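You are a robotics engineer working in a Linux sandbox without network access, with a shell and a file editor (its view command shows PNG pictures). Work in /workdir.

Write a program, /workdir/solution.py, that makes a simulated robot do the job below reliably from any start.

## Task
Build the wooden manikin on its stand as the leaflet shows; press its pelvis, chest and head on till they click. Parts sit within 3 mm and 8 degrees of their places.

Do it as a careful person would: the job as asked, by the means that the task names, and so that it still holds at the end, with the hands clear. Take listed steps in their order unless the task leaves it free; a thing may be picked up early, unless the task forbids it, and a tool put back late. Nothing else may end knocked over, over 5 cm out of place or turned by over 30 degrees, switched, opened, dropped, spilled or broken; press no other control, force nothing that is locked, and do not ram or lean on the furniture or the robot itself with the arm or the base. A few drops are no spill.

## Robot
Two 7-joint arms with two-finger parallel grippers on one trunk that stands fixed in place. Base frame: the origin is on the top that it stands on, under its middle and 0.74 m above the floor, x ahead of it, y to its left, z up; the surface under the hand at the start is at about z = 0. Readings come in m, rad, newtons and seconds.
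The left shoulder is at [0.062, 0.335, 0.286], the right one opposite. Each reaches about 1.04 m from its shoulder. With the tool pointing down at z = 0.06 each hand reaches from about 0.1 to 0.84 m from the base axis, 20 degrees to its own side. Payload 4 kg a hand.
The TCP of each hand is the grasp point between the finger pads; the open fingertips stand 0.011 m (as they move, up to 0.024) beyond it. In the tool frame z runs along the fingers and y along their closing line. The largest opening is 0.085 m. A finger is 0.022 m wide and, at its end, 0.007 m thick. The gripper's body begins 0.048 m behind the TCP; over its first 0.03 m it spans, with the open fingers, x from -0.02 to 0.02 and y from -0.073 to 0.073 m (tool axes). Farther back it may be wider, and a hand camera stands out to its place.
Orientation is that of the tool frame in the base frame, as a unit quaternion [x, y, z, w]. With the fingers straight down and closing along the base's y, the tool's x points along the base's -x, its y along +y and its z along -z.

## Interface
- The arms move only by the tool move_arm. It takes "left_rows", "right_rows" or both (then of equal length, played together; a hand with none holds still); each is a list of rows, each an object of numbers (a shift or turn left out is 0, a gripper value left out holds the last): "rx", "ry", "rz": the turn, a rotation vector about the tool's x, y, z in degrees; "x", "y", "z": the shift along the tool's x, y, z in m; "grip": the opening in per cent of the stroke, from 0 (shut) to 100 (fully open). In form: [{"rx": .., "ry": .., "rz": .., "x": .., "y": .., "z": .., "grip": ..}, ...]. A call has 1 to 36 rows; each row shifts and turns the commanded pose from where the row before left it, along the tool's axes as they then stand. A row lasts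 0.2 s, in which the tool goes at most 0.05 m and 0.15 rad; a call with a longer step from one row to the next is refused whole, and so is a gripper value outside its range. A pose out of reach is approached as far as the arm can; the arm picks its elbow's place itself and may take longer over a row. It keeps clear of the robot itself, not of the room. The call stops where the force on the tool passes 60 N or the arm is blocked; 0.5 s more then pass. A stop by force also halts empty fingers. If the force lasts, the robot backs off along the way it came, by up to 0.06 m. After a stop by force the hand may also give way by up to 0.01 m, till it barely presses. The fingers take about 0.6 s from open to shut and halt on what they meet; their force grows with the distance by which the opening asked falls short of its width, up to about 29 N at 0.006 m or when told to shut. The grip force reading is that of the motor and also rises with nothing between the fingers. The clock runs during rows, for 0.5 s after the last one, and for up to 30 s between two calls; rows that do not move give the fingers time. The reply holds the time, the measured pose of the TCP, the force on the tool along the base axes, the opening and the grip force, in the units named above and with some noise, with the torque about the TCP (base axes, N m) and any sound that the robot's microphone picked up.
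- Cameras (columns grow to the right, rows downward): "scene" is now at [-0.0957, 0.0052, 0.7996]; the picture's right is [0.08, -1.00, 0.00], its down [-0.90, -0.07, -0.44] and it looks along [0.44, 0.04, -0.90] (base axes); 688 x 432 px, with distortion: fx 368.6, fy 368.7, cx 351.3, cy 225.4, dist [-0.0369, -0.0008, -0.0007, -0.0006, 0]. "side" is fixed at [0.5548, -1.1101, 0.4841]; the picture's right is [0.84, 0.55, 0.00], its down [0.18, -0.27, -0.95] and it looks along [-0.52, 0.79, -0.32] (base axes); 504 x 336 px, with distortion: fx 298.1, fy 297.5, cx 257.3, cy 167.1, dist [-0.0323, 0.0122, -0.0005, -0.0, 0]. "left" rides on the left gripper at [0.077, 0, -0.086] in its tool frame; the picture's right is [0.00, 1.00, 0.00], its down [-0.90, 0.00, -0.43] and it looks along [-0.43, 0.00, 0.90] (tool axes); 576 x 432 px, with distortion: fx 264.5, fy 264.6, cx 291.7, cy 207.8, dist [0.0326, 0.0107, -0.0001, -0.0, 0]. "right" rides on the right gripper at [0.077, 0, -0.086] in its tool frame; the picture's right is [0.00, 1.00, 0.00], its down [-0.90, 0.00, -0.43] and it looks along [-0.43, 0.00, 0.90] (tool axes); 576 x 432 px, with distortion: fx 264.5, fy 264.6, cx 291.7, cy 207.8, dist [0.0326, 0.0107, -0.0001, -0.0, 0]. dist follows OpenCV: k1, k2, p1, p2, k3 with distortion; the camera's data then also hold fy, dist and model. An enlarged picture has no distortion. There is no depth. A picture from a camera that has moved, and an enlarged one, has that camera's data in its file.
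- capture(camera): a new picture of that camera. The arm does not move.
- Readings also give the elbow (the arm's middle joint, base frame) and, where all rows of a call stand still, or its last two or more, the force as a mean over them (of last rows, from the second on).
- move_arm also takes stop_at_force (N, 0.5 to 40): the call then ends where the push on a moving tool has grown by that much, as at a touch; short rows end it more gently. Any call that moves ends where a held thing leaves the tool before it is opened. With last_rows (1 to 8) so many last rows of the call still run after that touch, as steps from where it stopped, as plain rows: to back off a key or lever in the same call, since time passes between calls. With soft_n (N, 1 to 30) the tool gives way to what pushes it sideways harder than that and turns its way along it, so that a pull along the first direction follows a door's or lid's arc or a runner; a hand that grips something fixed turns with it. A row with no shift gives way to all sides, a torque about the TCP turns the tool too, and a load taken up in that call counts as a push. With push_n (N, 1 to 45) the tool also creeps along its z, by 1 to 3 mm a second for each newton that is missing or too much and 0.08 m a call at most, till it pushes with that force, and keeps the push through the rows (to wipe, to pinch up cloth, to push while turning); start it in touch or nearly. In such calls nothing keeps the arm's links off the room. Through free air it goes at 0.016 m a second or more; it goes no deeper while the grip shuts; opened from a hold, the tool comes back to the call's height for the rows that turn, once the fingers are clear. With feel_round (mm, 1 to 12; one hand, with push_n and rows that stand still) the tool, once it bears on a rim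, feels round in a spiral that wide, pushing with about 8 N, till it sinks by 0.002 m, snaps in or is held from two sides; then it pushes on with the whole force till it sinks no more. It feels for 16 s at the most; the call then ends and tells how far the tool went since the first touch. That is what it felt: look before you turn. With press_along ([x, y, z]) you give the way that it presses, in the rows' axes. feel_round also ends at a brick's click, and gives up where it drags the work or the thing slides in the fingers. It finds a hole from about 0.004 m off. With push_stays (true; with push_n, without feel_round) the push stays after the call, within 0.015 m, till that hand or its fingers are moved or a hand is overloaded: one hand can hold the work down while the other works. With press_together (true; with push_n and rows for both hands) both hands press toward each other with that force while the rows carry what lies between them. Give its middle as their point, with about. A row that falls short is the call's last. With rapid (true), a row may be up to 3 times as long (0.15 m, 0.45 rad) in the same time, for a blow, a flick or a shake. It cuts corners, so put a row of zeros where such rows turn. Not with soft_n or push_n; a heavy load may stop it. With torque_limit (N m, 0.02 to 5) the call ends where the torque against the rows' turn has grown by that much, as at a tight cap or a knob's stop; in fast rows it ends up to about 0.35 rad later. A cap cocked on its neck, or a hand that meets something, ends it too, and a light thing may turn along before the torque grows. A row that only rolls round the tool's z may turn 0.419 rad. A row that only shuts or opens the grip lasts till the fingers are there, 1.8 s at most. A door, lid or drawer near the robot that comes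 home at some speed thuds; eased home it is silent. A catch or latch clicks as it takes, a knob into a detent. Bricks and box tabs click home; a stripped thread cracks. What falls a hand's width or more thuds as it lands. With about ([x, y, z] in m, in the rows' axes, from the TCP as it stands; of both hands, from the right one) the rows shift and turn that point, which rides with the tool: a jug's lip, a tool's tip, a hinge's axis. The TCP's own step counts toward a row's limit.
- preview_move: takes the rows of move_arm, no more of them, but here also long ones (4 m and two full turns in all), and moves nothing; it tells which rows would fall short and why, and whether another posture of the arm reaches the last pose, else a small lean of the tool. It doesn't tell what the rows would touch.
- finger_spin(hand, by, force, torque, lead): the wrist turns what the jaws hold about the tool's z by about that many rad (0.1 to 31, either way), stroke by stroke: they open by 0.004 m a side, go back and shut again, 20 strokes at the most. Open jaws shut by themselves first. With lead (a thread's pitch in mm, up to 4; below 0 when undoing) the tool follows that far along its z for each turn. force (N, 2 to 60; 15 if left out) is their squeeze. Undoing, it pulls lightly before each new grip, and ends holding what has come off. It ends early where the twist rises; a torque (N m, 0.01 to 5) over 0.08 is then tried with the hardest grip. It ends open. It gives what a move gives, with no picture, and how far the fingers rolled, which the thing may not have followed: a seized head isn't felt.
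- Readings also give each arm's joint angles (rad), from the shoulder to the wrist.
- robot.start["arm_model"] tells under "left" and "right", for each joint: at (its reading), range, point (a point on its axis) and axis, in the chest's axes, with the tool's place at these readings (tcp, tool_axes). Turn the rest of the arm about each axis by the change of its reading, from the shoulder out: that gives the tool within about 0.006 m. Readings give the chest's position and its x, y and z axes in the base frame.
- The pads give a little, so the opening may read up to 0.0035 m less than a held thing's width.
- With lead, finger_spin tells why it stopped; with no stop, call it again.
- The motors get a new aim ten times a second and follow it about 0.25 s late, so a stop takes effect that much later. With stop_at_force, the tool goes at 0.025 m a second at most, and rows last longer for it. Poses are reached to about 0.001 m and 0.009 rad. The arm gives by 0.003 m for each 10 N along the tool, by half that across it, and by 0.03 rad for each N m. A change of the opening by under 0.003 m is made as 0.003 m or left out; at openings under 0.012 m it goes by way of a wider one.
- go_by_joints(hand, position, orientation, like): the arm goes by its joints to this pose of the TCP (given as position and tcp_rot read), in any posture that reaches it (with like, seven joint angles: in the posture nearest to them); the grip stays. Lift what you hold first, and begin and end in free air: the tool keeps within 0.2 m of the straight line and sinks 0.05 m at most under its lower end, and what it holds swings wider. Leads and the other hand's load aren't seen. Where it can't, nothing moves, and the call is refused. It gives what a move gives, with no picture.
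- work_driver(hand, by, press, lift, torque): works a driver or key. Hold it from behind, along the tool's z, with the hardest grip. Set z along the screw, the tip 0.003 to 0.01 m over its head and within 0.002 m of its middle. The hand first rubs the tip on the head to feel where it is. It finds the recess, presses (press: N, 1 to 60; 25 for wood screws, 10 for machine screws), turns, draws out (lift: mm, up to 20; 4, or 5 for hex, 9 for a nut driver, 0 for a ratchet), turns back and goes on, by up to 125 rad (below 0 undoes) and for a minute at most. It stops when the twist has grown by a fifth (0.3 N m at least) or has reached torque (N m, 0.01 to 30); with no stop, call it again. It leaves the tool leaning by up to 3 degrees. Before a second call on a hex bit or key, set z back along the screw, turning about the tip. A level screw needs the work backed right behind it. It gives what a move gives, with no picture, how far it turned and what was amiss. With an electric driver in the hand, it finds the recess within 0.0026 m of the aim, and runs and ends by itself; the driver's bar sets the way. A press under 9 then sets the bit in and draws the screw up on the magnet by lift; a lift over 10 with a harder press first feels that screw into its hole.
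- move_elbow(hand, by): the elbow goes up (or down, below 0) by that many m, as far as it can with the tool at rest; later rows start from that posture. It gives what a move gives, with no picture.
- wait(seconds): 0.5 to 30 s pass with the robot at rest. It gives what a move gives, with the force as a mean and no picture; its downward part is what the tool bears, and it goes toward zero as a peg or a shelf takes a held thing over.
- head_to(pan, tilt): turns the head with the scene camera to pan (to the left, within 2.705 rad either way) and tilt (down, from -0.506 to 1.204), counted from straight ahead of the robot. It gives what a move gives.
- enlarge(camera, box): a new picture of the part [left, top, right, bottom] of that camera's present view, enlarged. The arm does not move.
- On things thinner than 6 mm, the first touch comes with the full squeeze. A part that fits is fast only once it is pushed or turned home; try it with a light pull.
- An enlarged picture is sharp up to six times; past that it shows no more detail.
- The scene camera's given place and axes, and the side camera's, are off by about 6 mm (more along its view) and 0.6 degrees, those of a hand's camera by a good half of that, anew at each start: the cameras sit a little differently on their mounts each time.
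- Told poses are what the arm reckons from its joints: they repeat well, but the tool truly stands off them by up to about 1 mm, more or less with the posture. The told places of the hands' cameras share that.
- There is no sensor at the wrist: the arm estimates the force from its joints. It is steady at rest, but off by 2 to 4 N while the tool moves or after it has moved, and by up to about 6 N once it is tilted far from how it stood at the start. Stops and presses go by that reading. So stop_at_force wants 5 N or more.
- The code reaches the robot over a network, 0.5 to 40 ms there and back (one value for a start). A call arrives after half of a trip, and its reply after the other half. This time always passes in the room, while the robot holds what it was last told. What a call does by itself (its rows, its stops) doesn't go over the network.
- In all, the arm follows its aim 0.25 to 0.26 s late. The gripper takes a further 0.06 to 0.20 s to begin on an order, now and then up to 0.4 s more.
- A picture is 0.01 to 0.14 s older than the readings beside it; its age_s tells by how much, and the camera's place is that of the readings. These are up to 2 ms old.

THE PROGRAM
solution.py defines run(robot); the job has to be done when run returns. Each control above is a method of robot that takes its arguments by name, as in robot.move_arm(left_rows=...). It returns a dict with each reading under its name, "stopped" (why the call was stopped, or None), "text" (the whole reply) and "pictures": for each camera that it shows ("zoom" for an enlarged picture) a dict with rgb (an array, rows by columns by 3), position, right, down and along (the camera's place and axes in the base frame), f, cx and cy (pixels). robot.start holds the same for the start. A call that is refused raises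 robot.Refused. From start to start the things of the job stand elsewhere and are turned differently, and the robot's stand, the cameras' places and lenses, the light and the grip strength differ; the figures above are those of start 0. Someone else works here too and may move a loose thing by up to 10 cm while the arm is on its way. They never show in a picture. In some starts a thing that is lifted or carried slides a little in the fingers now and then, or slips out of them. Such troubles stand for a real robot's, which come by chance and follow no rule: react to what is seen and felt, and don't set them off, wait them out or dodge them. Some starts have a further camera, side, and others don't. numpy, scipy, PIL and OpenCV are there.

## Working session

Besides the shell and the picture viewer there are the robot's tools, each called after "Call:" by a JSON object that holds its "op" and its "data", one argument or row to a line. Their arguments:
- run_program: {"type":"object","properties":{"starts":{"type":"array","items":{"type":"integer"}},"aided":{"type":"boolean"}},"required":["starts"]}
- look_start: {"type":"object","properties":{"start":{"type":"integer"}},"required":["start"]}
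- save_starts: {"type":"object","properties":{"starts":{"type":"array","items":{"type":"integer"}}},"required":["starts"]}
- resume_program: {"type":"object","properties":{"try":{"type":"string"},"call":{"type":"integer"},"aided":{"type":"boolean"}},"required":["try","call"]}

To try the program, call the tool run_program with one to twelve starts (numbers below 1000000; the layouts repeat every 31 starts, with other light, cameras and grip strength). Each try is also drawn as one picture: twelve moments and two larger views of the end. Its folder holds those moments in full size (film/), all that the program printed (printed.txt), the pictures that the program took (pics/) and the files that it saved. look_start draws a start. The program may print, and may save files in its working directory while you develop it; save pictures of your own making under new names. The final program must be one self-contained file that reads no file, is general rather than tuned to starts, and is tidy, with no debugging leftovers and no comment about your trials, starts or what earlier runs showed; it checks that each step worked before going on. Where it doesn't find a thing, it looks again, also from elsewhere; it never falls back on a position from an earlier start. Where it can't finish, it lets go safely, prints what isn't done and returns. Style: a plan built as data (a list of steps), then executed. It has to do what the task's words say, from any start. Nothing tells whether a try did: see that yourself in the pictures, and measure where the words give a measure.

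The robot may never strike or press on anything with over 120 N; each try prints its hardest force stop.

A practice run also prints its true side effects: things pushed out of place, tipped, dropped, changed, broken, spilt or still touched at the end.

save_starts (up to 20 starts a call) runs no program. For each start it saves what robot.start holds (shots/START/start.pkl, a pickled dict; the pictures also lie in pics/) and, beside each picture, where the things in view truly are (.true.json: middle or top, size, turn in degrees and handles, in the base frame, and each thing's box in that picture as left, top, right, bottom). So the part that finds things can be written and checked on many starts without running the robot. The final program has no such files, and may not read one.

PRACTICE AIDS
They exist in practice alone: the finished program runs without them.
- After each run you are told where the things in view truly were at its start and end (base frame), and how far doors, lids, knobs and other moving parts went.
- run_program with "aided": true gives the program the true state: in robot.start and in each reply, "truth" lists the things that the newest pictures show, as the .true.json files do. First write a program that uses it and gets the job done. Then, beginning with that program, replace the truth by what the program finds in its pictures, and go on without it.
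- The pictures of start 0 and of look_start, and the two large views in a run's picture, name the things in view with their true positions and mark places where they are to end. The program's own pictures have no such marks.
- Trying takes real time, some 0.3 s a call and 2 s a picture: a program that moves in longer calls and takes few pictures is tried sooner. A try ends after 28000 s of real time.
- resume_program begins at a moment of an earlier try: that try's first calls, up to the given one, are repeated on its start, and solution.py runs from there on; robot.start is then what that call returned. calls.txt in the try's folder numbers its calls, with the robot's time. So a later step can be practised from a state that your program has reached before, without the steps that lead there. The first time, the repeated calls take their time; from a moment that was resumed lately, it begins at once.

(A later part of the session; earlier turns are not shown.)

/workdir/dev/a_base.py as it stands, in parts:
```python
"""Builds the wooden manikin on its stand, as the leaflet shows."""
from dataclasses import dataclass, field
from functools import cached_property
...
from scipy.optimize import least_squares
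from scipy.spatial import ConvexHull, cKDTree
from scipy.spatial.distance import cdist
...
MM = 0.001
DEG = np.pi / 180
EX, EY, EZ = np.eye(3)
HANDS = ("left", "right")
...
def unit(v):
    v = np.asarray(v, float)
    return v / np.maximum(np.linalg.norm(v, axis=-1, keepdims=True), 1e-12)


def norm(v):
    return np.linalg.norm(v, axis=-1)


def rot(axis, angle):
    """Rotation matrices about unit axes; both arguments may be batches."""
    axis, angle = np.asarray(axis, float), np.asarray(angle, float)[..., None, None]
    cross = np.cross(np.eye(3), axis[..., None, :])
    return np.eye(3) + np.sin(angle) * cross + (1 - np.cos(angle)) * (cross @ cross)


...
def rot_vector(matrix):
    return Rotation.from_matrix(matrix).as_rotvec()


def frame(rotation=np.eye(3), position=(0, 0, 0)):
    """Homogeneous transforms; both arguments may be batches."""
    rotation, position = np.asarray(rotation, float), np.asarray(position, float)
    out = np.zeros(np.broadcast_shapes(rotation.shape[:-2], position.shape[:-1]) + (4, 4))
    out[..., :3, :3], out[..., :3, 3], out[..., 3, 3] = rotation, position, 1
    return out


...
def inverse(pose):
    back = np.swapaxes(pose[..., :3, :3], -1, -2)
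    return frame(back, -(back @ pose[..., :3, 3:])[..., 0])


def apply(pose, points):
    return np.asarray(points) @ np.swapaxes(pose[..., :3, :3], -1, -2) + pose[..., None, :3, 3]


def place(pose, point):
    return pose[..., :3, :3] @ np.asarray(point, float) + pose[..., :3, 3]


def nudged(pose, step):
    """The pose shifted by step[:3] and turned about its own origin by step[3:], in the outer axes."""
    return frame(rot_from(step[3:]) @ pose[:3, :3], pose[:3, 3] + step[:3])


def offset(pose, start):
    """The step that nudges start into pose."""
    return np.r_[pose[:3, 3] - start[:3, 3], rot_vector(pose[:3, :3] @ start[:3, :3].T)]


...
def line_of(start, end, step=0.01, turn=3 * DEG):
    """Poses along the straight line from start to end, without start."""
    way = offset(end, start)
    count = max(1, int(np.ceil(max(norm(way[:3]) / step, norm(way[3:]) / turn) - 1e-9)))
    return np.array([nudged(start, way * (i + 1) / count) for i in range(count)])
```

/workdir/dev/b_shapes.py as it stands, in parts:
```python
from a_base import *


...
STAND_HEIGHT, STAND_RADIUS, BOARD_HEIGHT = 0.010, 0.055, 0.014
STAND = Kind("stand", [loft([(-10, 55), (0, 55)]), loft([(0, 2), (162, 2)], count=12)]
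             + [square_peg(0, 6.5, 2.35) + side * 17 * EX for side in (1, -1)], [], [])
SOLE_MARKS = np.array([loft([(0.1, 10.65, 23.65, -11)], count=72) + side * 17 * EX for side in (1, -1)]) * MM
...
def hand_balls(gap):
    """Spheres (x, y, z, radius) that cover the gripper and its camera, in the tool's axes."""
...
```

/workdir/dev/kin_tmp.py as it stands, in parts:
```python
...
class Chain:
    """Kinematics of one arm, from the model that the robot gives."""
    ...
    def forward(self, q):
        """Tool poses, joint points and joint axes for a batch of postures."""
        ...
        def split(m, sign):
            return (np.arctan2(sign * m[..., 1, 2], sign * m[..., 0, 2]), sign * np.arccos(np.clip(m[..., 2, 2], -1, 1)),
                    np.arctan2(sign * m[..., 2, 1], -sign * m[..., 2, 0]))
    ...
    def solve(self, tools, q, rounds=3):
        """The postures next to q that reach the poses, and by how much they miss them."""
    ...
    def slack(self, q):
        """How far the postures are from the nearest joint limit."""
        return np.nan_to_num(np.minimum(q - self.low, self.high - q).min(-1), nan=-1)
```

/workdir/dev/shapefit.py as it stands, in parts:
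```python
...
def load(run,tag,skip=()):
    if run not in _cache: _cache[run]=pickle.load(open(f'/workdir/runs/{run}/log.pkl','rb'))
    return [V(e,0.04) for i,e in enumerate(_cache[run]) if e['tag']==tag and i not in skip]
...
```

View /workdir/tmp/m.png

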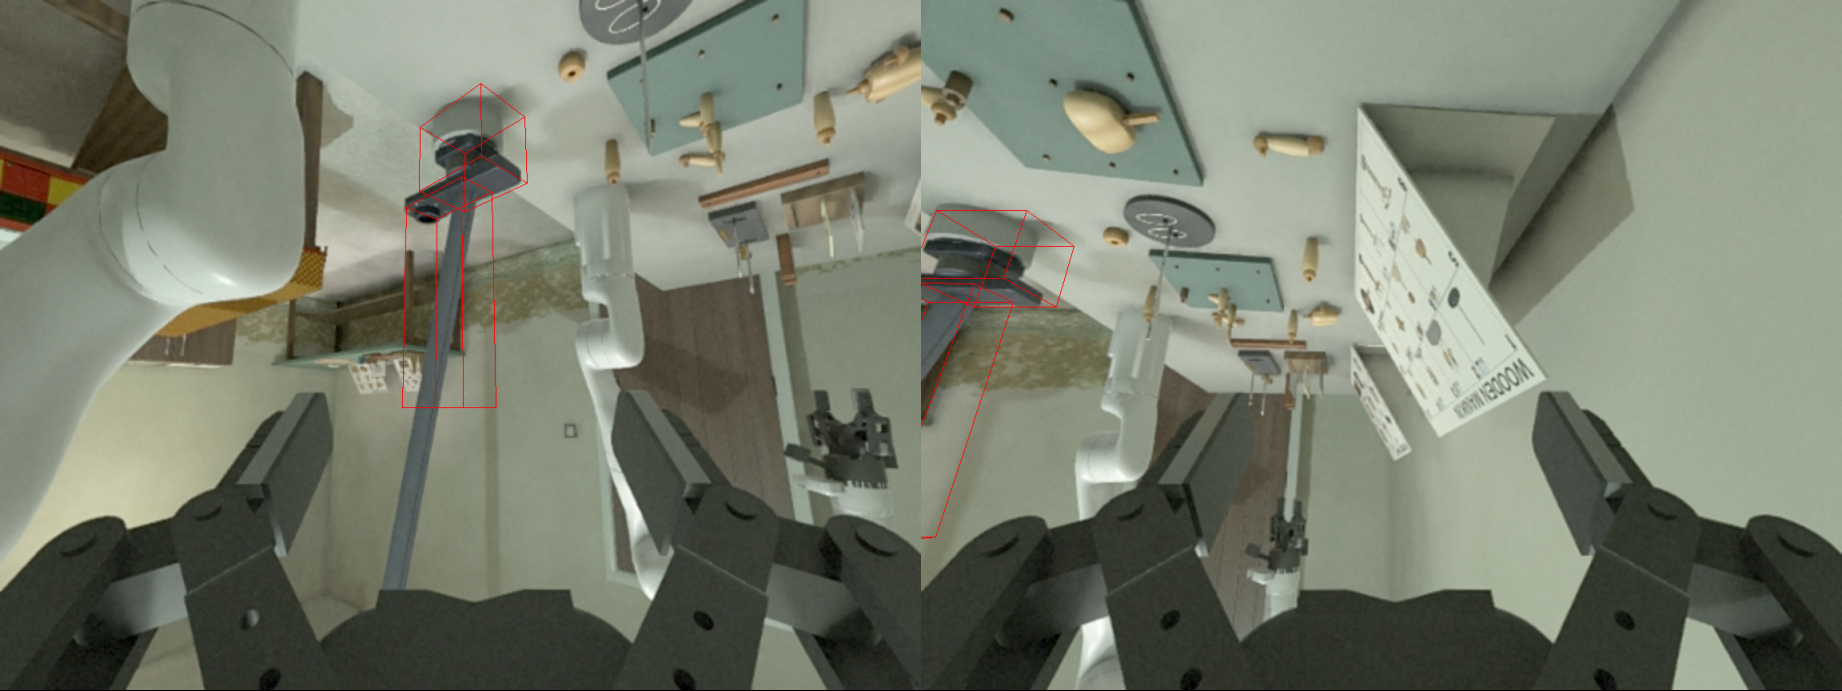

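```bash
cd /workdir; cat > dev/c_vision.py <<'E'
from b_shapes import *


# ---------------------------------------------------------------- measuring in pictures

@dataclass(eq=False)
class Body:
    """A thing of some kind at a pose."""
    kind: Kind
    pose: np.ndarray

    @property
    def middle(self):
        return place(self.pose, self.kind.middle)

    @property
    def skin(self):
        return apply(self.pose, self.kind.skin)


def told_pose(picture):
    axes = np.c_[picture["right"], picture["down"], picture["along"]]
    return frame(Rotation.from_matrix(axes).as_matrix(), picture["position"])


def sample(image, pixels):
    pixels = np.asarray(pixels, np.float32)
    return cv2.remap(image, pixels[..., 0], pixels[..., 1], cv2.INTER_LINEAR, borderMode=cv2.BORDER_REPLICATE)


def hidden(eye, points, balls, margin=0.0015):
    """Which points lie behind one of the spheres, as seen from the eye."""
    to, radii = balls[:, :3] - eye, balls[:, 3] + margin
    outside = norm(to) > radii + 0.01
    to, radii = to[outside], radii[outside]
    along = unit(points - eye) @ to.T
    crossed = np.sum(to ** 2, 1) - along ** 2 < radii ** 2
    return (crossed & (along > 0) & (along - radii < norm(points - eye)[:, None])).any(1)


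class View:
    """An undistorted picture, where it was taken from, and the spheres that may have stood in its way."""

    def __init__(self, picture, pose, tint, screens):
        self.rgb, self.focal, self.centre = picture["rgb"], picture["f"], np.array([picture["cx"], picture["cy"]])
        self.pose, self.tint, self.screens = pose, tint, screens
        self.size = np.array(self.rgb.shape[1::-1])

    @property
    def channels(self):
        return cv2.split(cv2.GaussianBlur(self.rgb.astype(np.float32), (0, 0), 0.8))

    @cached_property
    def light(self):
        return np.log(sum(self.channels) / 3 + 8)

    @property
    def hues(self):
        """Red against blue and red against green, counted from the table's colour."""
        red, green, blue = (np.log(channel + 8) for channel in self.channels)
        return red - blue - np.float32(self.tint[0]), red - green - np.float32(self.tint[1])

    @cached_property
    def wood(self):
        glare = np.clip((self.channels[0] - 225) / 25, 0, 1)
        return np.clip((self.hues[0] * (1 + glare) - 0.12) / 0.32, 0, 1)

    @cached_property
    def warmth(self):
        red, _, blue = self.channels
        return red - blue * np.float32(np.exp(self.tint[0] + 0.05))

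    @cached_property
    def open(self):
        """1 where the robot does not block the view of the table."""
        pixels = np.stack(np.meshgrid(*(np.linspace(0, n - 1, n // 6) for n in self.size)), -1)
        rays = np.c_[(pixels.reshape(-1, 2) - self.centre) / self.focal, np.ones(pixels.size // 2)] @ self.pose[:3, :3].T
        eye = self.pose[:3, 3]
        blocked = hidden(eye, eye + rays * (eye[2] / np.maximum(-rays[:, 2:], 0.05)), self.screens, 0.003)
        blocked = cv2.resize(blocked.reshape(pixels.shape[:2]).astype(np.float32), tuple(self.size))
        return (blocked < 0.05).astype(np.float32)

    def project(self, points):
        local = apply(inverse(self.pose), points)
        return local[..., :2] / np.maximum(local[..., 2:], 0.01) * self.focal + self.centre

    def shows(self, points, border=5):
        pixels = self.project(points)
        return ((pixels > border) & (pixels < self.size - 1 - border)).all(-1)

    def pixel_size(self, point):
        return abs(place(inverse(self.pose), point)[2]) / self.focal

    def flatten(self, image, grid, height):
        """The image as it lies on a level plane; 0 outside the picture."""
        camera = np.array([[self.focal, 0, self.centre[0]], [0, self.focal, self.centre[1]], [0, 0, 1]])
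        plane = np.array([[0, grid.step, grid.low[0]], [grid.step, 0, grid.low[1]], [0, 0, height], [0, 0, 1]])
        return cv2.warpPerspective(image, camera @ inverse(self.pose)[:3] @ plane, grid.shape[::-1],
                                   flags=cv2.INTER_LINEAR | cv2.WARP_INVERSE_MAP)

    def silhouette(self, bodies):
        mask = np.zeros(self.rgb.shape[:2], np.uint8)
        for body in bodies:
            if self.shows(body.middle[None], -body.kind.radius / self.pixel_size(body.middle))[0]:
                for piece in body.kind.pieces:
                    hull = cv2.convexHull(self.project(apply(body.pose, piece)).astype(np.float32))
                    cv2.fillConvexPoly(mask, np.round(hull * 16).astype(np.int32), 1, shift=4)
        return mask


class Grid:
    """A level raster: rows run along x, columns along y."""

    def __init__(self, low, high, step):
        self.low, self.step = np.array(low[:2]), step
        self.shape = tuple(int(n) + 1 for n in (np.array(high[:2]) - self.low) / step)

    def point(self, cells):
        return self.low + np.asarray(cells) * self.step


def outline(view, body, covered):
    """Points of a part's outline and their outward normals in the picture, where no wood lies beside them."""
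    points, normals = [], []
    spacing = max(2.5, 0.0008 / view.pixel_size(body.middle))
    for piece in body.kind.pieces:
        corners = apply(body.pose, piece)
        pixels = view.project(corners)
        ring = cv2.convexHull(pixels.astype(np.float32), returnPoints=False)[:, 0]
        ring = np.r_[ring, ring[0]]
        sides = np.diff(pixels[ring], axis=0)
        run = np.r_[0, np.cumsum(norm(sides))]
        at = np.arange(spacing / 2, min(run[-1], 4000), spacing)
        side = np.searchsorted(run, at) - 1
        share = ((at - run[side]) / (run[side + 1] - run[side]))[:, None]
        points.append(corners[ring[side]] * (1 - share) + corners[ring[side + 1]] * share)
        normals.append(unit(sides[side])[:, ::-1] * (1, -1))
    points, normals = np.concatenate(points), np.concatenate(normals)
    if not len(points):
        return points, normals
    beside = view.project(points)[:, None] + normals[:, None] * np.array([2.5, 5])[:, None]
    free = sample(covered | view.silhouette([body]), beside).max(1) == 0
    return points[free], normals[free]


def wood_edges(view, pixels, normals, reach):
    """How far along each normal the wood ends, and whether it does so within reach."""
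    steps = np.arange(-reach - 5, reach + 6)
    probes = pixels[:, None] + steps[:, None] * normals[:, None]
    wood, warmth = sample(view.wood, probes), sample(view.warmth, probes)
    drop, slope = wood[:, 3:-7] - wood[:, 7:-3], warmth[:, :-2] - warmth[:, 2:]
    each = np.arange(len(pixels))
    rough = np.argmax(drop - 0.25 * np.abs(steps[5:-5]) / reach, 1)
    near = rough[:, None] + np.arange(1, 8)
    best = near[each, np.argmax(slope[each[:, None], near], 1)]
    before, peak, after = (slope[each, best + i] for i in (-1, 0, 1))
    fine = np.clip(0.5 * (before - after) / np.minimum(before - 2 * peak + after, -1e-6), -1, 1)
    return steps[best + 1] + fine, (drop[each, rough] > 0.4) & (peak > 3)


def mark_outline(view, stand, covered):
    """Points and normals of the two white soles drawn on the stand, where no part lies on them."""
    points = apply(stand.pose, SOLE_MARKS)
    pixels = view.project(points)
    normals = unit(np.roll(pixels, -1, 1) - np.roll(pixels, 1, 1))[..., ::-1] * (1, -1)
    free = sample(cv2.dilate(covered, np.ones((7, 7), np.uint8)), pixels) == 0
    return points[free], normals[free]


def white_lines(view, pixels, normals, reach):
    """How far along each normal a thin bright line lies, and whether there is one within reach."""
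    flank = 8
    steps = np.arange(-2 * reach - flank, 2 * reach + flank + 1) / 2
    light = sample(view.light, pixels[:, None] + steps[:, None] * normals[:, None])
    ridge = light[:, flank:-flank] - np.maximum(light[:, :-2 * flank], light[:, 2 * flank:])
    each, best, height = np.arange(len(pixels)), ridge.argmax(1) + flank, ridge.max(1)
    around = best[:, None] + np.arange(-flank, flank + 1)
    weight = np.maximum(light[each[:, None], around] - (light[each, best] - 0.6 * height)[:, None], 1e-9)
    return np.sum(weight * steps[around], 1) / weight.sum(1), height > 0.15


def spread(shift_mm, turn_deg):
    return np.r_[np.broadcast_to(shift_mm, 3) * MM, np.broadcast_to(turn_deg, 3) * DEG]


@dataclass
class Fit:
    bodies: list
    counts: np.ndarray          # outline points in sight, for each view and body
    hits: np.ndarray            # those of them that lie on an edge in the picture
    covariance: np.ndarray

    def support(self, index=0):
        return self.hits[:, index].sum() / max(self.counts[:, index].sum(), 1)

    def doubt(self, index=0):
        """The standard deviations of a body's shift and turn."""
        return np.sqrt(np.diag(self.covariance)[6 * index:6 * index + 6])


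def fit(views, bodies, spreads, others=(), reach=0.004, rounds=7):
    """Moves the bodies, and each camera a little, till their outlines lie on the edges in the pictures."""
    now, cameras = [copy(body) for body in bodies], [copy(view) for view in views]
    prior = 1 / np.concatenate(list(spreads) + [spread(0.4, 0.04)] * len(views)) ** 2
    covered = [view.silhouette(others) for view in views]
    counts, hits = np.zeros((2, len(views), len(bodies)))
    for width in np.geomspace(reach, 0.0008, rounds - 1).tolist() + [0.0008]:
        moved = np.concatenate([offset(a.pose, b.pose) for a, b in zip(now + cameras, list(bodies) + list(views))])
        square, pull = np.diag(prior), -prior * moved
        for v, view in enumerate(cameras):
            for b, body in enumerate(now):
                trace, search = (mark_outline, white_lines) if body.kind is STAND else (outline, wood_edges)
                beside = [other for other in now if other is not body and other.kind is not STAND]
                points, normals = trace(view, body, covered[v] | view.silhouette(beside))
                seen = view.shows(points) & ~hidden(view.pose[:3, 3], points, view.screens)
                points, normals, counts[v, b], hits[v, b] = points[seen], normals[seen], seen.sum(), 0
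                if len(points) < 4:
                    continue
                pixel = view.pixel_size(body.middle)
                span = int(np.clip(width / pixel, 2, 60))
                gaps, found = search(views[v], view.project(points), normals, span)
                hits[v, b] = np.sum(found & (np.abs(gaps) < max(1.0, 0.0004 / pixel)))
                scale = max(0.5, 0.00012 / pixel, span / 5)
                weights = found / (1 + (gaps / scale) ** 2) / (2 * scale) ** 2
                local = apply(inverse(view.pose), points)
                slope = np.c_[normals, -np.sum(normals * local[:, :2], 1) / local[:, 2]] * view.focal / local[:, 2:]
                slope = slope @ view.pose[:3, :3].T
                rate = np.c_[slope, np.cross(points - body.pose[:3, 3], slope),
                             -slope, -np.cross(points - view.pose[:3, 3], slope)]
                columns = np.r_[6 * b + np.arange(6), 6 * (len(bodies) + v) + np.arange(6)]
                square[np.ix_(columns, columns)] += rate.T @ (rate * weights[:, None])
                pull[columns] += rate.T @ (weights * gaps)
        for thing, step in zip(now + cameras, np.linalg.solve(square, pull).reshape(-1, 6)):
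            thing.pose = nudged(thing.pose, step)
    return Fit(now, counts, hits, np.linalg.inv(square))


def match_marks(view, guess, turns):
    """The stand's pose from its white soles, looked for within 3 cm of a guess; None if they aren't there."""
    grid = Grid(guess[:3, 3] - 0.075, guess[:3, 3] + 0.075, 0.0005)
    ridges = cv2.morphologyEx(view.flatten(view.light, grid, STAND_HEIGHT), cv2.MORPH_TOPHAT, np.ones((7, 7), np.uint8))
    ridges = cv2.GaussianBlur(np.minimum(ridges, 0.5), (0, 0), 2)
    best = (0, None)
    for turn in turns:
        pose = frame(rot(EZ, turn) @ guess[:3, :3])
        pattern = np.zeros((181, 181), np.float32)
        cv2.polylines(pattern, np.round(apply(pose, SOLE_MARKS)[..., 1::-1] / grid.step + 90).astype(np.int32), True, 1, 2)
        scores = cv2.matchTemplate(ridges, cv2.GaussianBlur(pattern, (0, 0), 2), cv2.TM_CCOEFF_NORMED)
        if scores.max() > best[0]:
            pose[:3, 3] = *grid.point(np.array(np.unravel_index(scores.argmax(), scores.shape)) + 90), STAND_HEIGHT
            best = (scores.max(), pose)
    if best[0] < 0.4:
        return None
    result = fit([view], [Body(STAND, best[1])], [spread(8, 2)], reach=0.003)
    return result.bodies[0].pose if result.support() > 0.6 and result.hits.sum() > 60 else None
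E
cat > dev/e_arm.py <<'E'
from c_vision import *


# ---------------------------------------------------------------- arms

class Trouble(Exception):
    """A step did not go as it should."""


E
python - <<'E'
s=open('/workdir/dev/kin_tmp.py').read().replace('from a_base import *\n','')
open('/workdir/dev/e_arm.py','a').write(s+'''

class Obstacles:
    """What a moving arm must keep off: boxes (pose, half sizes), spheres and points."""

    def __init__(self, boxes, balls, points):
        self.boxes = [(inverse(pose), np.asarray(half)) for pose, half in boxes]
        self.balls = balls
        self.tree = cKDTree(points)

    def gap(self, centres, radii):
        """The least free distance round each set of spheres, counted up to 3 cm."""
        flat = centres.reshape(-1, 3)
        radii = np.broadcast_to(radii, centres.shape[:-1]).ravel()
        near = np.empty(len(flat))
        for group, bound in ((radii < 0.012, 0.042), (radii >= 0.012, 0.09)):
            near[group] = self.tree.query(flat[group], distance_upper_bound=bound)[0]
        for back, half in self.boxes:
            beyond = np.abs(flat @ back[:3, :3].T + back[:3, 3]) - half
            near = np.minimum(near, norm(np.maximum(beyond, 0)) + np.minimum(beyond.max(1), 0))
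        near = np.minimum(near, (cdist(flat, self.balls[:, :3]) - self.balls[:, 3]).min(1))
        return np.minimum((near - radii).reshape(centres.shape[:-1]).min(-1), 0.03)

    def gap_at(self, tools, balls):
        return self.gap(apply(tools, balls[..., :3]), balls[..., 3])


class Link:
    """Calls the robot and keeps its latest readings."""

    def __init__(self, robot):
        self.robot, self.state = robot, dict(robot.start)

    def call(self, control, **arguments):
        try:
            reply = getattr(self.robot, control)(**arguments)
        except self.robot.Refused as refusal:
            raise Trouble(f"{control} was refused: {refusal}") from None
        self.state.update(reply)
        return reply


class Camera:
    """One of the robot's cameras."""

    def __init__(self, link, name):
        self.link, self.name, self.lens = link, name, link.robot.start["pictures"][name]
        self.size = np.array(self.lens["rgb"].shape[1::-1])
        self.tint = np.zeros(2)

    def box_round(self, pose, points, margin=8):
        """The part of the raw picture in which the points show, or None."""
        local = apply(inverse(pose), points)
        rays = local[:, :2] / np.maximum(local[:, 2:], 0.01)
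        squares = np.minimum(np.sum(rays ** 2, 1, keepdims=True), 2)
        bend = np.ravel(self.lens.get("dist", (0, 0)))
        pixels = rays * (1 + bend[0] * squares + bend[1] * squares ** 2) * self.lens["f"] + (self.lens["cx"], self.lens["cy"])
        middle, half = (pixels.max(0) + pixels.min(0)) / 2, np.maximum(np.ptp(pixels, axis=0) / 2 + margin, self.size / 12)
        low, high = np.maximum(middle - half, 0), np.minimum(middle + half, self.size)
        return np.r_[low, high] if (high - low > 24).all() else None

    def quarters(self):
        return [np.r_[corner, corner + self.size / 2] for corner in np.array([(0, 0), (1, 0), (0, 1), (1, 1)]) * self.size / 2]

    def enlarge(self, box):
        return self.link.call("enlarge", camera=self.name, box=[int(edge) for edge in box])["pictures"]["zoom"]


TOLD_MOUNT = frame(rot(EY, -np.arcsin(0.43)) @ rot(EZ, np.pi / 2), (0.077, 0, -0.086))
SWIVELS = np.arange(-60, 61, 20) * DEG
JOINT_WEIGHTS = np.array([1.0, 1.0, 0.8, 0.8, 0.5, 0.6, 0.35])
FULL_GAP = 0.085


class Arm:
    """One arm with its gripper and camera."""

    def __init__(self, link, hand, rng):
        start = link.robot.start
        self.link, self.hand, self.rng = link, hand, rng
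        self.chain = Chain(start["arm_model"][hand], frame(np.array(start["chest axes"]).T, start["chest position"]))
        self.camera, self.mount = Camera(link, hand), TOLD_MOUNT
        self.column = np.array([(*self.chain.shoulder[:2], z, 0.058) for z in np.linspace(0.02, self.chain.shoulder[2], 8)])
        self.home = np.array([-np.sign(self.chain.shoulder[1]) * 1.2, -0.05, 0, 1.6, 0, 1.4, np.pi / 2])
        self.aim = self.pose        # the pose last asked for
        self.load = None            # the part in the fingers, posed in the tool's axes
        self.pin = np.eye(4)

    def reading(self, name):
        return np.array(self.link.state[f"{self.hand}_{name}"])

    @property
    def pose(self):
        return frame(Rotation.from_quat(self.reading("tcp_rot")).as_matrix(), self.reading("position"))

    @property
    def joints(self):
        return self.reading("joint angles")

    @property
    def gap(self):
        return float(self.reading("finger_gap"))

    @property
    def force(self):
        return self.reading("contact_force")

    @property
    def carried(self):
        return Body(self.load.kind, self.pose @ self.load.pose)

    def exact_pose(self, afresh=False):
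        """The tool's pose by the camera's told place, which has no noise; good for small differences."""
        told = told_pose(self.link.call("capture", camera=self.hand)["pictures"][self.hand]) @ inverse(TOLD_MOUNT)
        if afresh:
            self.pin = self.pose @ inverse(told)
        return self.pin @ told

    # Where the arm's links are, and which postures serve.

    def tool_balls(self):
        balls = hand_balls(self.gap)
        return balls if self.load is None else np.concatenate([balls, carried_balls(self.load.kind, self.load.pose)])

    def link_balls(self, points):
        share = np.linspace(0, 1, 7)[:, None]
        return np.concatenate([points[..., None, a, :] * (1 - share) + points[..., None, a + 2, :] * share for a in (1, 3)], -2)

    def balls(self, joints=None):
        """Spheres that cover the arm, as it stands or in another posture."""
        tool, points, _ = self.chain.forward(self.joints if joints is None else joints)
        hand, links = hand_balls(self.gap), self.link_balls(points)
        return np.concatenate([np.c_[apply(self.pose if joints is None else tool, hand[:, :3]), hand[:, 3]],
                               np.c_[links, np.full(len(links), 0.058)], self.column])

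    def clearance(self, postures, obstacles, balls):
        tools, points, _ = self.chain.forward(postures)
        hand, links = apply(tools, balls[:, :3]), self.link_balls(points)
        few = np.r_[np.flatnonzero(balls[:, 3] > 0.012), np.arange(0, len(balls), 6)]
        own = np.concatenate([links[:, :7], np.broadcast_to(self.column[:, :3], (len(links), 8, 3))], 1)
        own = (norm(hand[:, few, None] - own[:, None]) - balls[few, 3:] - 0.065).min((1, 2))
        return np.minimum.reduce([obstacles.gap(hand, balls[:, 3]), obstacles.gap(links[:, 1:], 0.06), own])

    def strain(self, postures):
        """How awkward the postures are."""
        return (0.4 * np.abs(postures[..., 2]) + 0.15 * np.abs(postures[..., 4])
                + 3 * np.maximum(0.35 - self.chain.slack(postures), 0) + 3 * np.maximum(0.6 - postures[..., 3], 0))

    def rough_postures(self, tools, near):
        """For each pose its closed-form postures and what they cost from near; inf for those that don't serve."""
        postures = self.chain.postures(tools, SWIVELS)
        cost = self.strain(postures) + 0.3 * norm((postures - near) * JOINT_WEIGHTS)
        serves = (self.chain.slack(postures) > 0.1) & (np.abs(postures[..., 2]) < 1.9) & (postures[..., 3] > 0.35)
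        return postures, np.where(serves, cost, np.inf)

    def posture_for(self, tools, near, obstacles, balls, margin):
        """The best posture for the first pose from which the arm also reaches the others, or None."""
        postures, cost = (found[0] for found in self.rough_postures(tools[:1], near))
        for index in np.argsort(cost)[:4]:
            if np.isfinite(cost[index]):
                first = self.chain.solve(tools[0], postures[index])[0]
                solved, miss = self.chain.solve(tools, np.tile(first, (len(tools), 1)), 5)
                if miss.max() < 0.001 and self.chain.slack(solved).min() > 0.07 and solved[:, 3].min() > 0.3:
                    if self.clearance(solved, obstacles, balls).min() > margin:
                        return first
        return None

    # Moves through free air.

    def route(self, goal, obstacles):
        """Postures that lead to the goal, from a road map whose edges are checked as they are needed."""
        balls, ends = self.tool_balls(), np.array([self.joints, goal])
        room = self.clearance(ends, obstacles, balls)

        def clear(postures):
            needed = (room - 0.003 + 0.06 * cdist(postures * JOINT_WEIGHTS, ends * JOINT_WEIGHTS)).min(1)
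            return self.clearance(postures, obstacles, balls) > np.minimum(needed, 0.02)

        def passable(a, b):
            postures = np.linspace(a, b, int(np.abs(a - b) @ JOINT_WEIGHTS / 0.025) + 3)
            return all(clear(postures[first::3]).all() for first in range(3))

        if passable(*ends):
            return [goal]
        for scatter in (0.15, 0.3, 0.5, 0.8):
            share = np.clip(self.rng.uniform(-0.2, 1.2, (200, 1)), 0, 1)
            nodes = ends[0] + share * (ends[1] - ends[0]) + self.rng.normal(0, scatter, (200, 7))
            nodes = np.concatenate([ends, nodes[(self.chain.slack(nodes) > 0.1) & clear(nodes)]])
            places = np.c_[nodes * JOINT_WEIGHTS, 4 * self.chain.forward(nodes)[0][:, :3, 3]]
            lengths, checked = cdist(places, places) + 0.2, {}
            while len(checked) < 70:
                before = dijkstra(lengths, indices=0, return_predecessors=True)[1]
                path = [1]
                while path[0] > 0:
                    path.insert(0, before[path[0]])
                if path[0] < 0:
                    break
                for a, b in zip(path, path[1:]):
                    if (a, b) not in checked:
                        checked[a, b] = passable(nodes[a], nodes[b])
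                    if not checked[a, b]:
                        lengths[a, b] = lengths[b, a] = 0
                        break
                else:
                    return list(nodes[path[1:]])
        raise Trouble(f"the {self.hand} arm has no free way")

    def swing(self, start, goal, tool=None):
        """Goes along the straight line in the joints, in pieces that stay near a straight line in the room."""
        tools = self.chain.forward(np.linspace(start, goal, 21))[0]
        path = tools[:, :3, 3]
        if norm(path - np.linspace(path[0], path[-1], 21)).max() > 0.12 or path[:, 2].min() < path[[0, -1], 2].min() - 0.03:
            self.swing(start, (start + goal) / 2)
            return self.swing((start + goal) / 2, goal, tool)
        self.aim = tools[-1] if tool is None else tool
        reply = self.link.call("go_by_joints", hand=self.hand, position=self.aim[:3, 3].tolist(),
                               orientation=Rotation.from_matrix(self.aim[:3, :3]).as_quat().tolist(), like=goal.tolist())
        if reply["stopped"] or norm(self.pose[:3, 3] - self.aim[:3, 3]) > 0.01:
            self.aim = self.pose
            raise Trouble(f"the {self.hand} arm was stopped on its way: {reply['stopped']}")

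    def travel(self, goal, obstacles, tool=None):
        if np.abs(goal - self.joints).max() < 0.15 and tool is None:
            return
        stops = [self.joints] + self.route(goal, obstacles)
        for i in range(1, len(stops)):
            self.swing(stops[i - 1], stops[i], tool if i == len(stops) - 1 else None)

    def visit(self, tools, costs, obstacles):
        """Goes to the cheapest of the poses that can be reached, and tells which; None if there is none."""
        balls = self.tool_balls()
        costs = costs + self.rough_postures(tools, self.joints)[1].min(1)
        tries = 0
        for index in np.argsort(costs)[:150]:
            if not np.isfinite(costs[index]) or tries == 3:
                break
            if obstacles.gap_at(tools[index], balls) > 0.025:
                posture = self.posture_for(tools[index, None], self.joints, obstacles, balls, 0.022)
                if posture is not None:
                    try:
                        self.travel(posture, obstacles, tools[index])
                        return index
                    except Trouble:
                        tries += 1
        return None

    # Straight moves and the fingers.

    def glide(self, *goals, step=0.012, rest=0, **options):
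        """Goes along straight lines through the goals, and gives the reply."""
        rows = []
        for goal in goals:
            for pose in line_of(self.aim, goal, step, 4 * DEG):
                change, self.aim = inverse(self.aim) @ pose, pose
                values = np.r_[change[:3, 3], rot_vector(change[:3, :3]) / DEG]
                rows.append(dict(zip(("x", "y", "z", "rx", "ry", "rz"), values.tolist())))
        rows += [{"x": 0.0}] * rest
        for first in range(0, len(rows), 36):
            reply = self.link.call("move_arm", **{f"{self.hand}_rows": rows[first:first + 36]}, **options)
            if reply["stopped"]:
                self.aim = self.pose
                break
        return reply

    def slide(self, *goals, **options):
        """A glide that must meet nothing."""
        reply = self.glide(*goals, **options)
        if reply["stopped"] or norm(self.pose[:3, 3] - goals[-1][:3, 3]) > 0.003:
            self.aim = self.pose
            raise Trouble(f"the {self.hand} hand did not get through: {reply['stopped']}")

    def grip(self, gap):
        share = float(np.clip(100 * gap / FULL_GAP, 0, 100))
        self.link.call("move_arm", **{f"{self.hand}_rows": [{"grip": share}, {"x": 0.0}]})
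''')
s=open('/workdir/dev/b_shapes.py').read()
s+='''

def carried_balls(kind, grip):
    return np.c_[apply(grip, kind.balls[:, :3]), kind.balls[:, 3]]
'''
open('/workdir/dev/b_shapes.py','w').write(s)
s=open('/workdir/dev/a_base.py').read()
s=s.replace('from dataclasses import','from copy import copy\nfrom dataclasses import').replace('from scipy.spatial import Conv','from scipy.sparse.csgraph import dijkstra\nfrom scipy.spatial import Conv')
open('/workdir/dev/a_base.py','w').write(s)
E
cd dev; python -c "
from e_arm import *
import pickle
print(TOLD_MOUNT.round(3))
st=pickle.load(open('../shots/0/start.pkl','rb'))
class R: start=st
for h in HANDS:
    a=Arm(Link(R),h,None); T,P,_=a.chain.forward(a.home); print(T.round(2),P[[3,5]].round(2))
print(st['pictures']['left'].keys(), st.keys())
"
```

```text
[[ 0.    -0.903 -0.43   0.077]
 [ 1.     0.     0.     0.   ]
 [ 0.    -0.43   0.903 -0.086]
 [ 0.     0.     0.     1.   ]]
[[ 0.93 -0.36  0.07  0.19]
 [-0.36 -0.91  0.18  0.66]
 [-0.   -0.19 -0.98  0.41]
 [ 0.    0.    0.    1.  ]] [[0.05 0.31 0.71]
 [0.17 0.6  0.71]]
[[-0.93  0.36  0.07  0.19]
 [ 0.36  0.91  0.18 -0.  ]
 [-0.    0.19 -0.98  0.41]
 [ 0.    0.    0.    1.  ]] [[ 0.06 -0.35  0.71]
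 [ 0.17 -0.06  0.71]]
dict_keys(['position', 'right', 'down', 'along', 'f', 'cx', 'cy', 'fy', 'dist', 'model', 'age_s', 'rgb']) dict_keys(['stopped', 'text', 't', 'left_position', 'left_tcp_rot', 'left_contact_force', 'left_torque', 'left_finger_gap', 'left_grip_force', 'left_joint angles', 'left_elbow', 'right_position', 'right_tcp_rot', 'right_contact_force', 'right_torque', 'right_finger_gap', 'right_grip_force', 'right_joint angles', 'right_elbow', 'chest position', 'chest axes', 'head pan, tilt', 'pictures', 'arm_model'])
```

```bash
cd /workdir; ls; ls dev runs; wc -l dev/*.py; cat dev/a_base.py
```

```text
dev
pics
runs
shots
solution.py
start0
tmp
dev:
__pycache__
a_base.py
b_shapes.py
c_vision.py
collect.py
e_arm.py
kin_tmp.py
shapefit.py
x0.py

runs:
002_start0
003_start0
004_start0
005_start0
006_start0
007_start0
008_start0
   94 dev/a_base.py
  165 dev/b_shapes.py
  255 dev/c_vision.py
   90 dev/collect.py
  343 dev/e_arm.py
   61 dev/kin_tmp.py
  102 dev/shapefit.py
   24 dev/x0.py
 1134 total
"""Builds the wooden manikin on its stand, as the leaflet shows."""
from copy import copy
from dataclasses import dataclass, field
from functools import cached_property

import cv2
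import numpy as np
from scipy import ndimage
from scipy.optimize import least_squares
from scipy.sparse.csgraph import dijkstra
from scipy.spatial import ConvexHull, cKDTree
from scipy.spatial.distance import cdist
from scipy.spatial.transform import Rotation

MM = 0.001
DEG = np.pi / 180
EX, EY, EZ = np.eye(3)
HANDS = ("left", "right")


# ---------------------------------------------------------------- geometry

def unit(v):
    v = np.asarray(v, float)
    return v / np.maximum(np.linalg.norm(v, axis=-1, keepdims=True), 1e-12)


def norm(v):
    return np.linalg.norm(v, axis=-1)


def rot(axis, angle):
    """Rotation matrices about unit axes; both arguments may be batches."""
    axis, angle = np.asarray(axis, float), np.asarray(angle, float)[..., None, None]
    cross = np.cross(np.eye(3), axis[..., None, :])
    return np.eye(3) + np.sin(angle) * cross + (1 - np.cos(angle)) * (cross @ cross)


def rot_from(vector):
    return rot(unit(vector), norm(vector))


def rot_vector(matrix):
    return Rotation.from_matrix(matrix).as_rotvec()


def frame(rotation=np.eye(3), position=(0, 0, 0)):
    """Homogeneous transforms; both arguments may be batches."""
    rotation, position = np.asarray(rotation, float), np.asarray(position, float)
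    out = np.zeros(np.broadcast_shapes(rotation.shape[:-2], position.shape[:-1]) + (4, 4))
    out[..., :3, :3], out[..., :3, 3], out[..., 3, 3] = rotation, position, 1
    return out


def shift(vector):
    return frame(position=vector)


def inverse(pose):
    back = np.swapaxes(pose[..., :3, :3], -1, -2)
    return frame(back, -(back @ pose[..., :3, 3:])[..., 0])


def apply(pose, points):
    return np.asarray(points) @ np.swapaxes(pose[..., :3, :3], -1, -2) + pose[..., None, :3, 3]


def place(pose, point):
    return pose[..., :3, :3] @ np.asarray(point, float) + pose[..., :3, 3]


def nudged(pose, step):
    """The pose shifted by step[:3] and turned about its own origin by step[3:], in the outer axes."""
    return frame(rot_from(step[3:]) @ pose[:3, :3], pose[:3, 3] + step[:3])


def offset(pose, start):
    """The step that nudges start into pose."""
    return np.r_[pose[:3, 3] - start[:3, 3], rot_vector(pose[:3, :3] @ start[:3, :3].T)]


def wrap(angle):
    return (angle + np.pi) % (2 * np.pi) - np.pi


def angle_between(a, b):
    return np.arccos(np.clip(np.sum(unit(a) * unit(b), axis=-1), -1, 1))


def line_of(start, end, step=0.01, turn=3 * DEG):
    """Poses along the straight line from start to end, without start."""
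    way = offset(end, start)
    count = max(1, int(np.ceil(max(norm(way[:3]) / step, norm(way[3:]) / turn) - 1e-9)))
    return np.array([nudged(start, way * (i + 1) / count) for i in range(count)])
```

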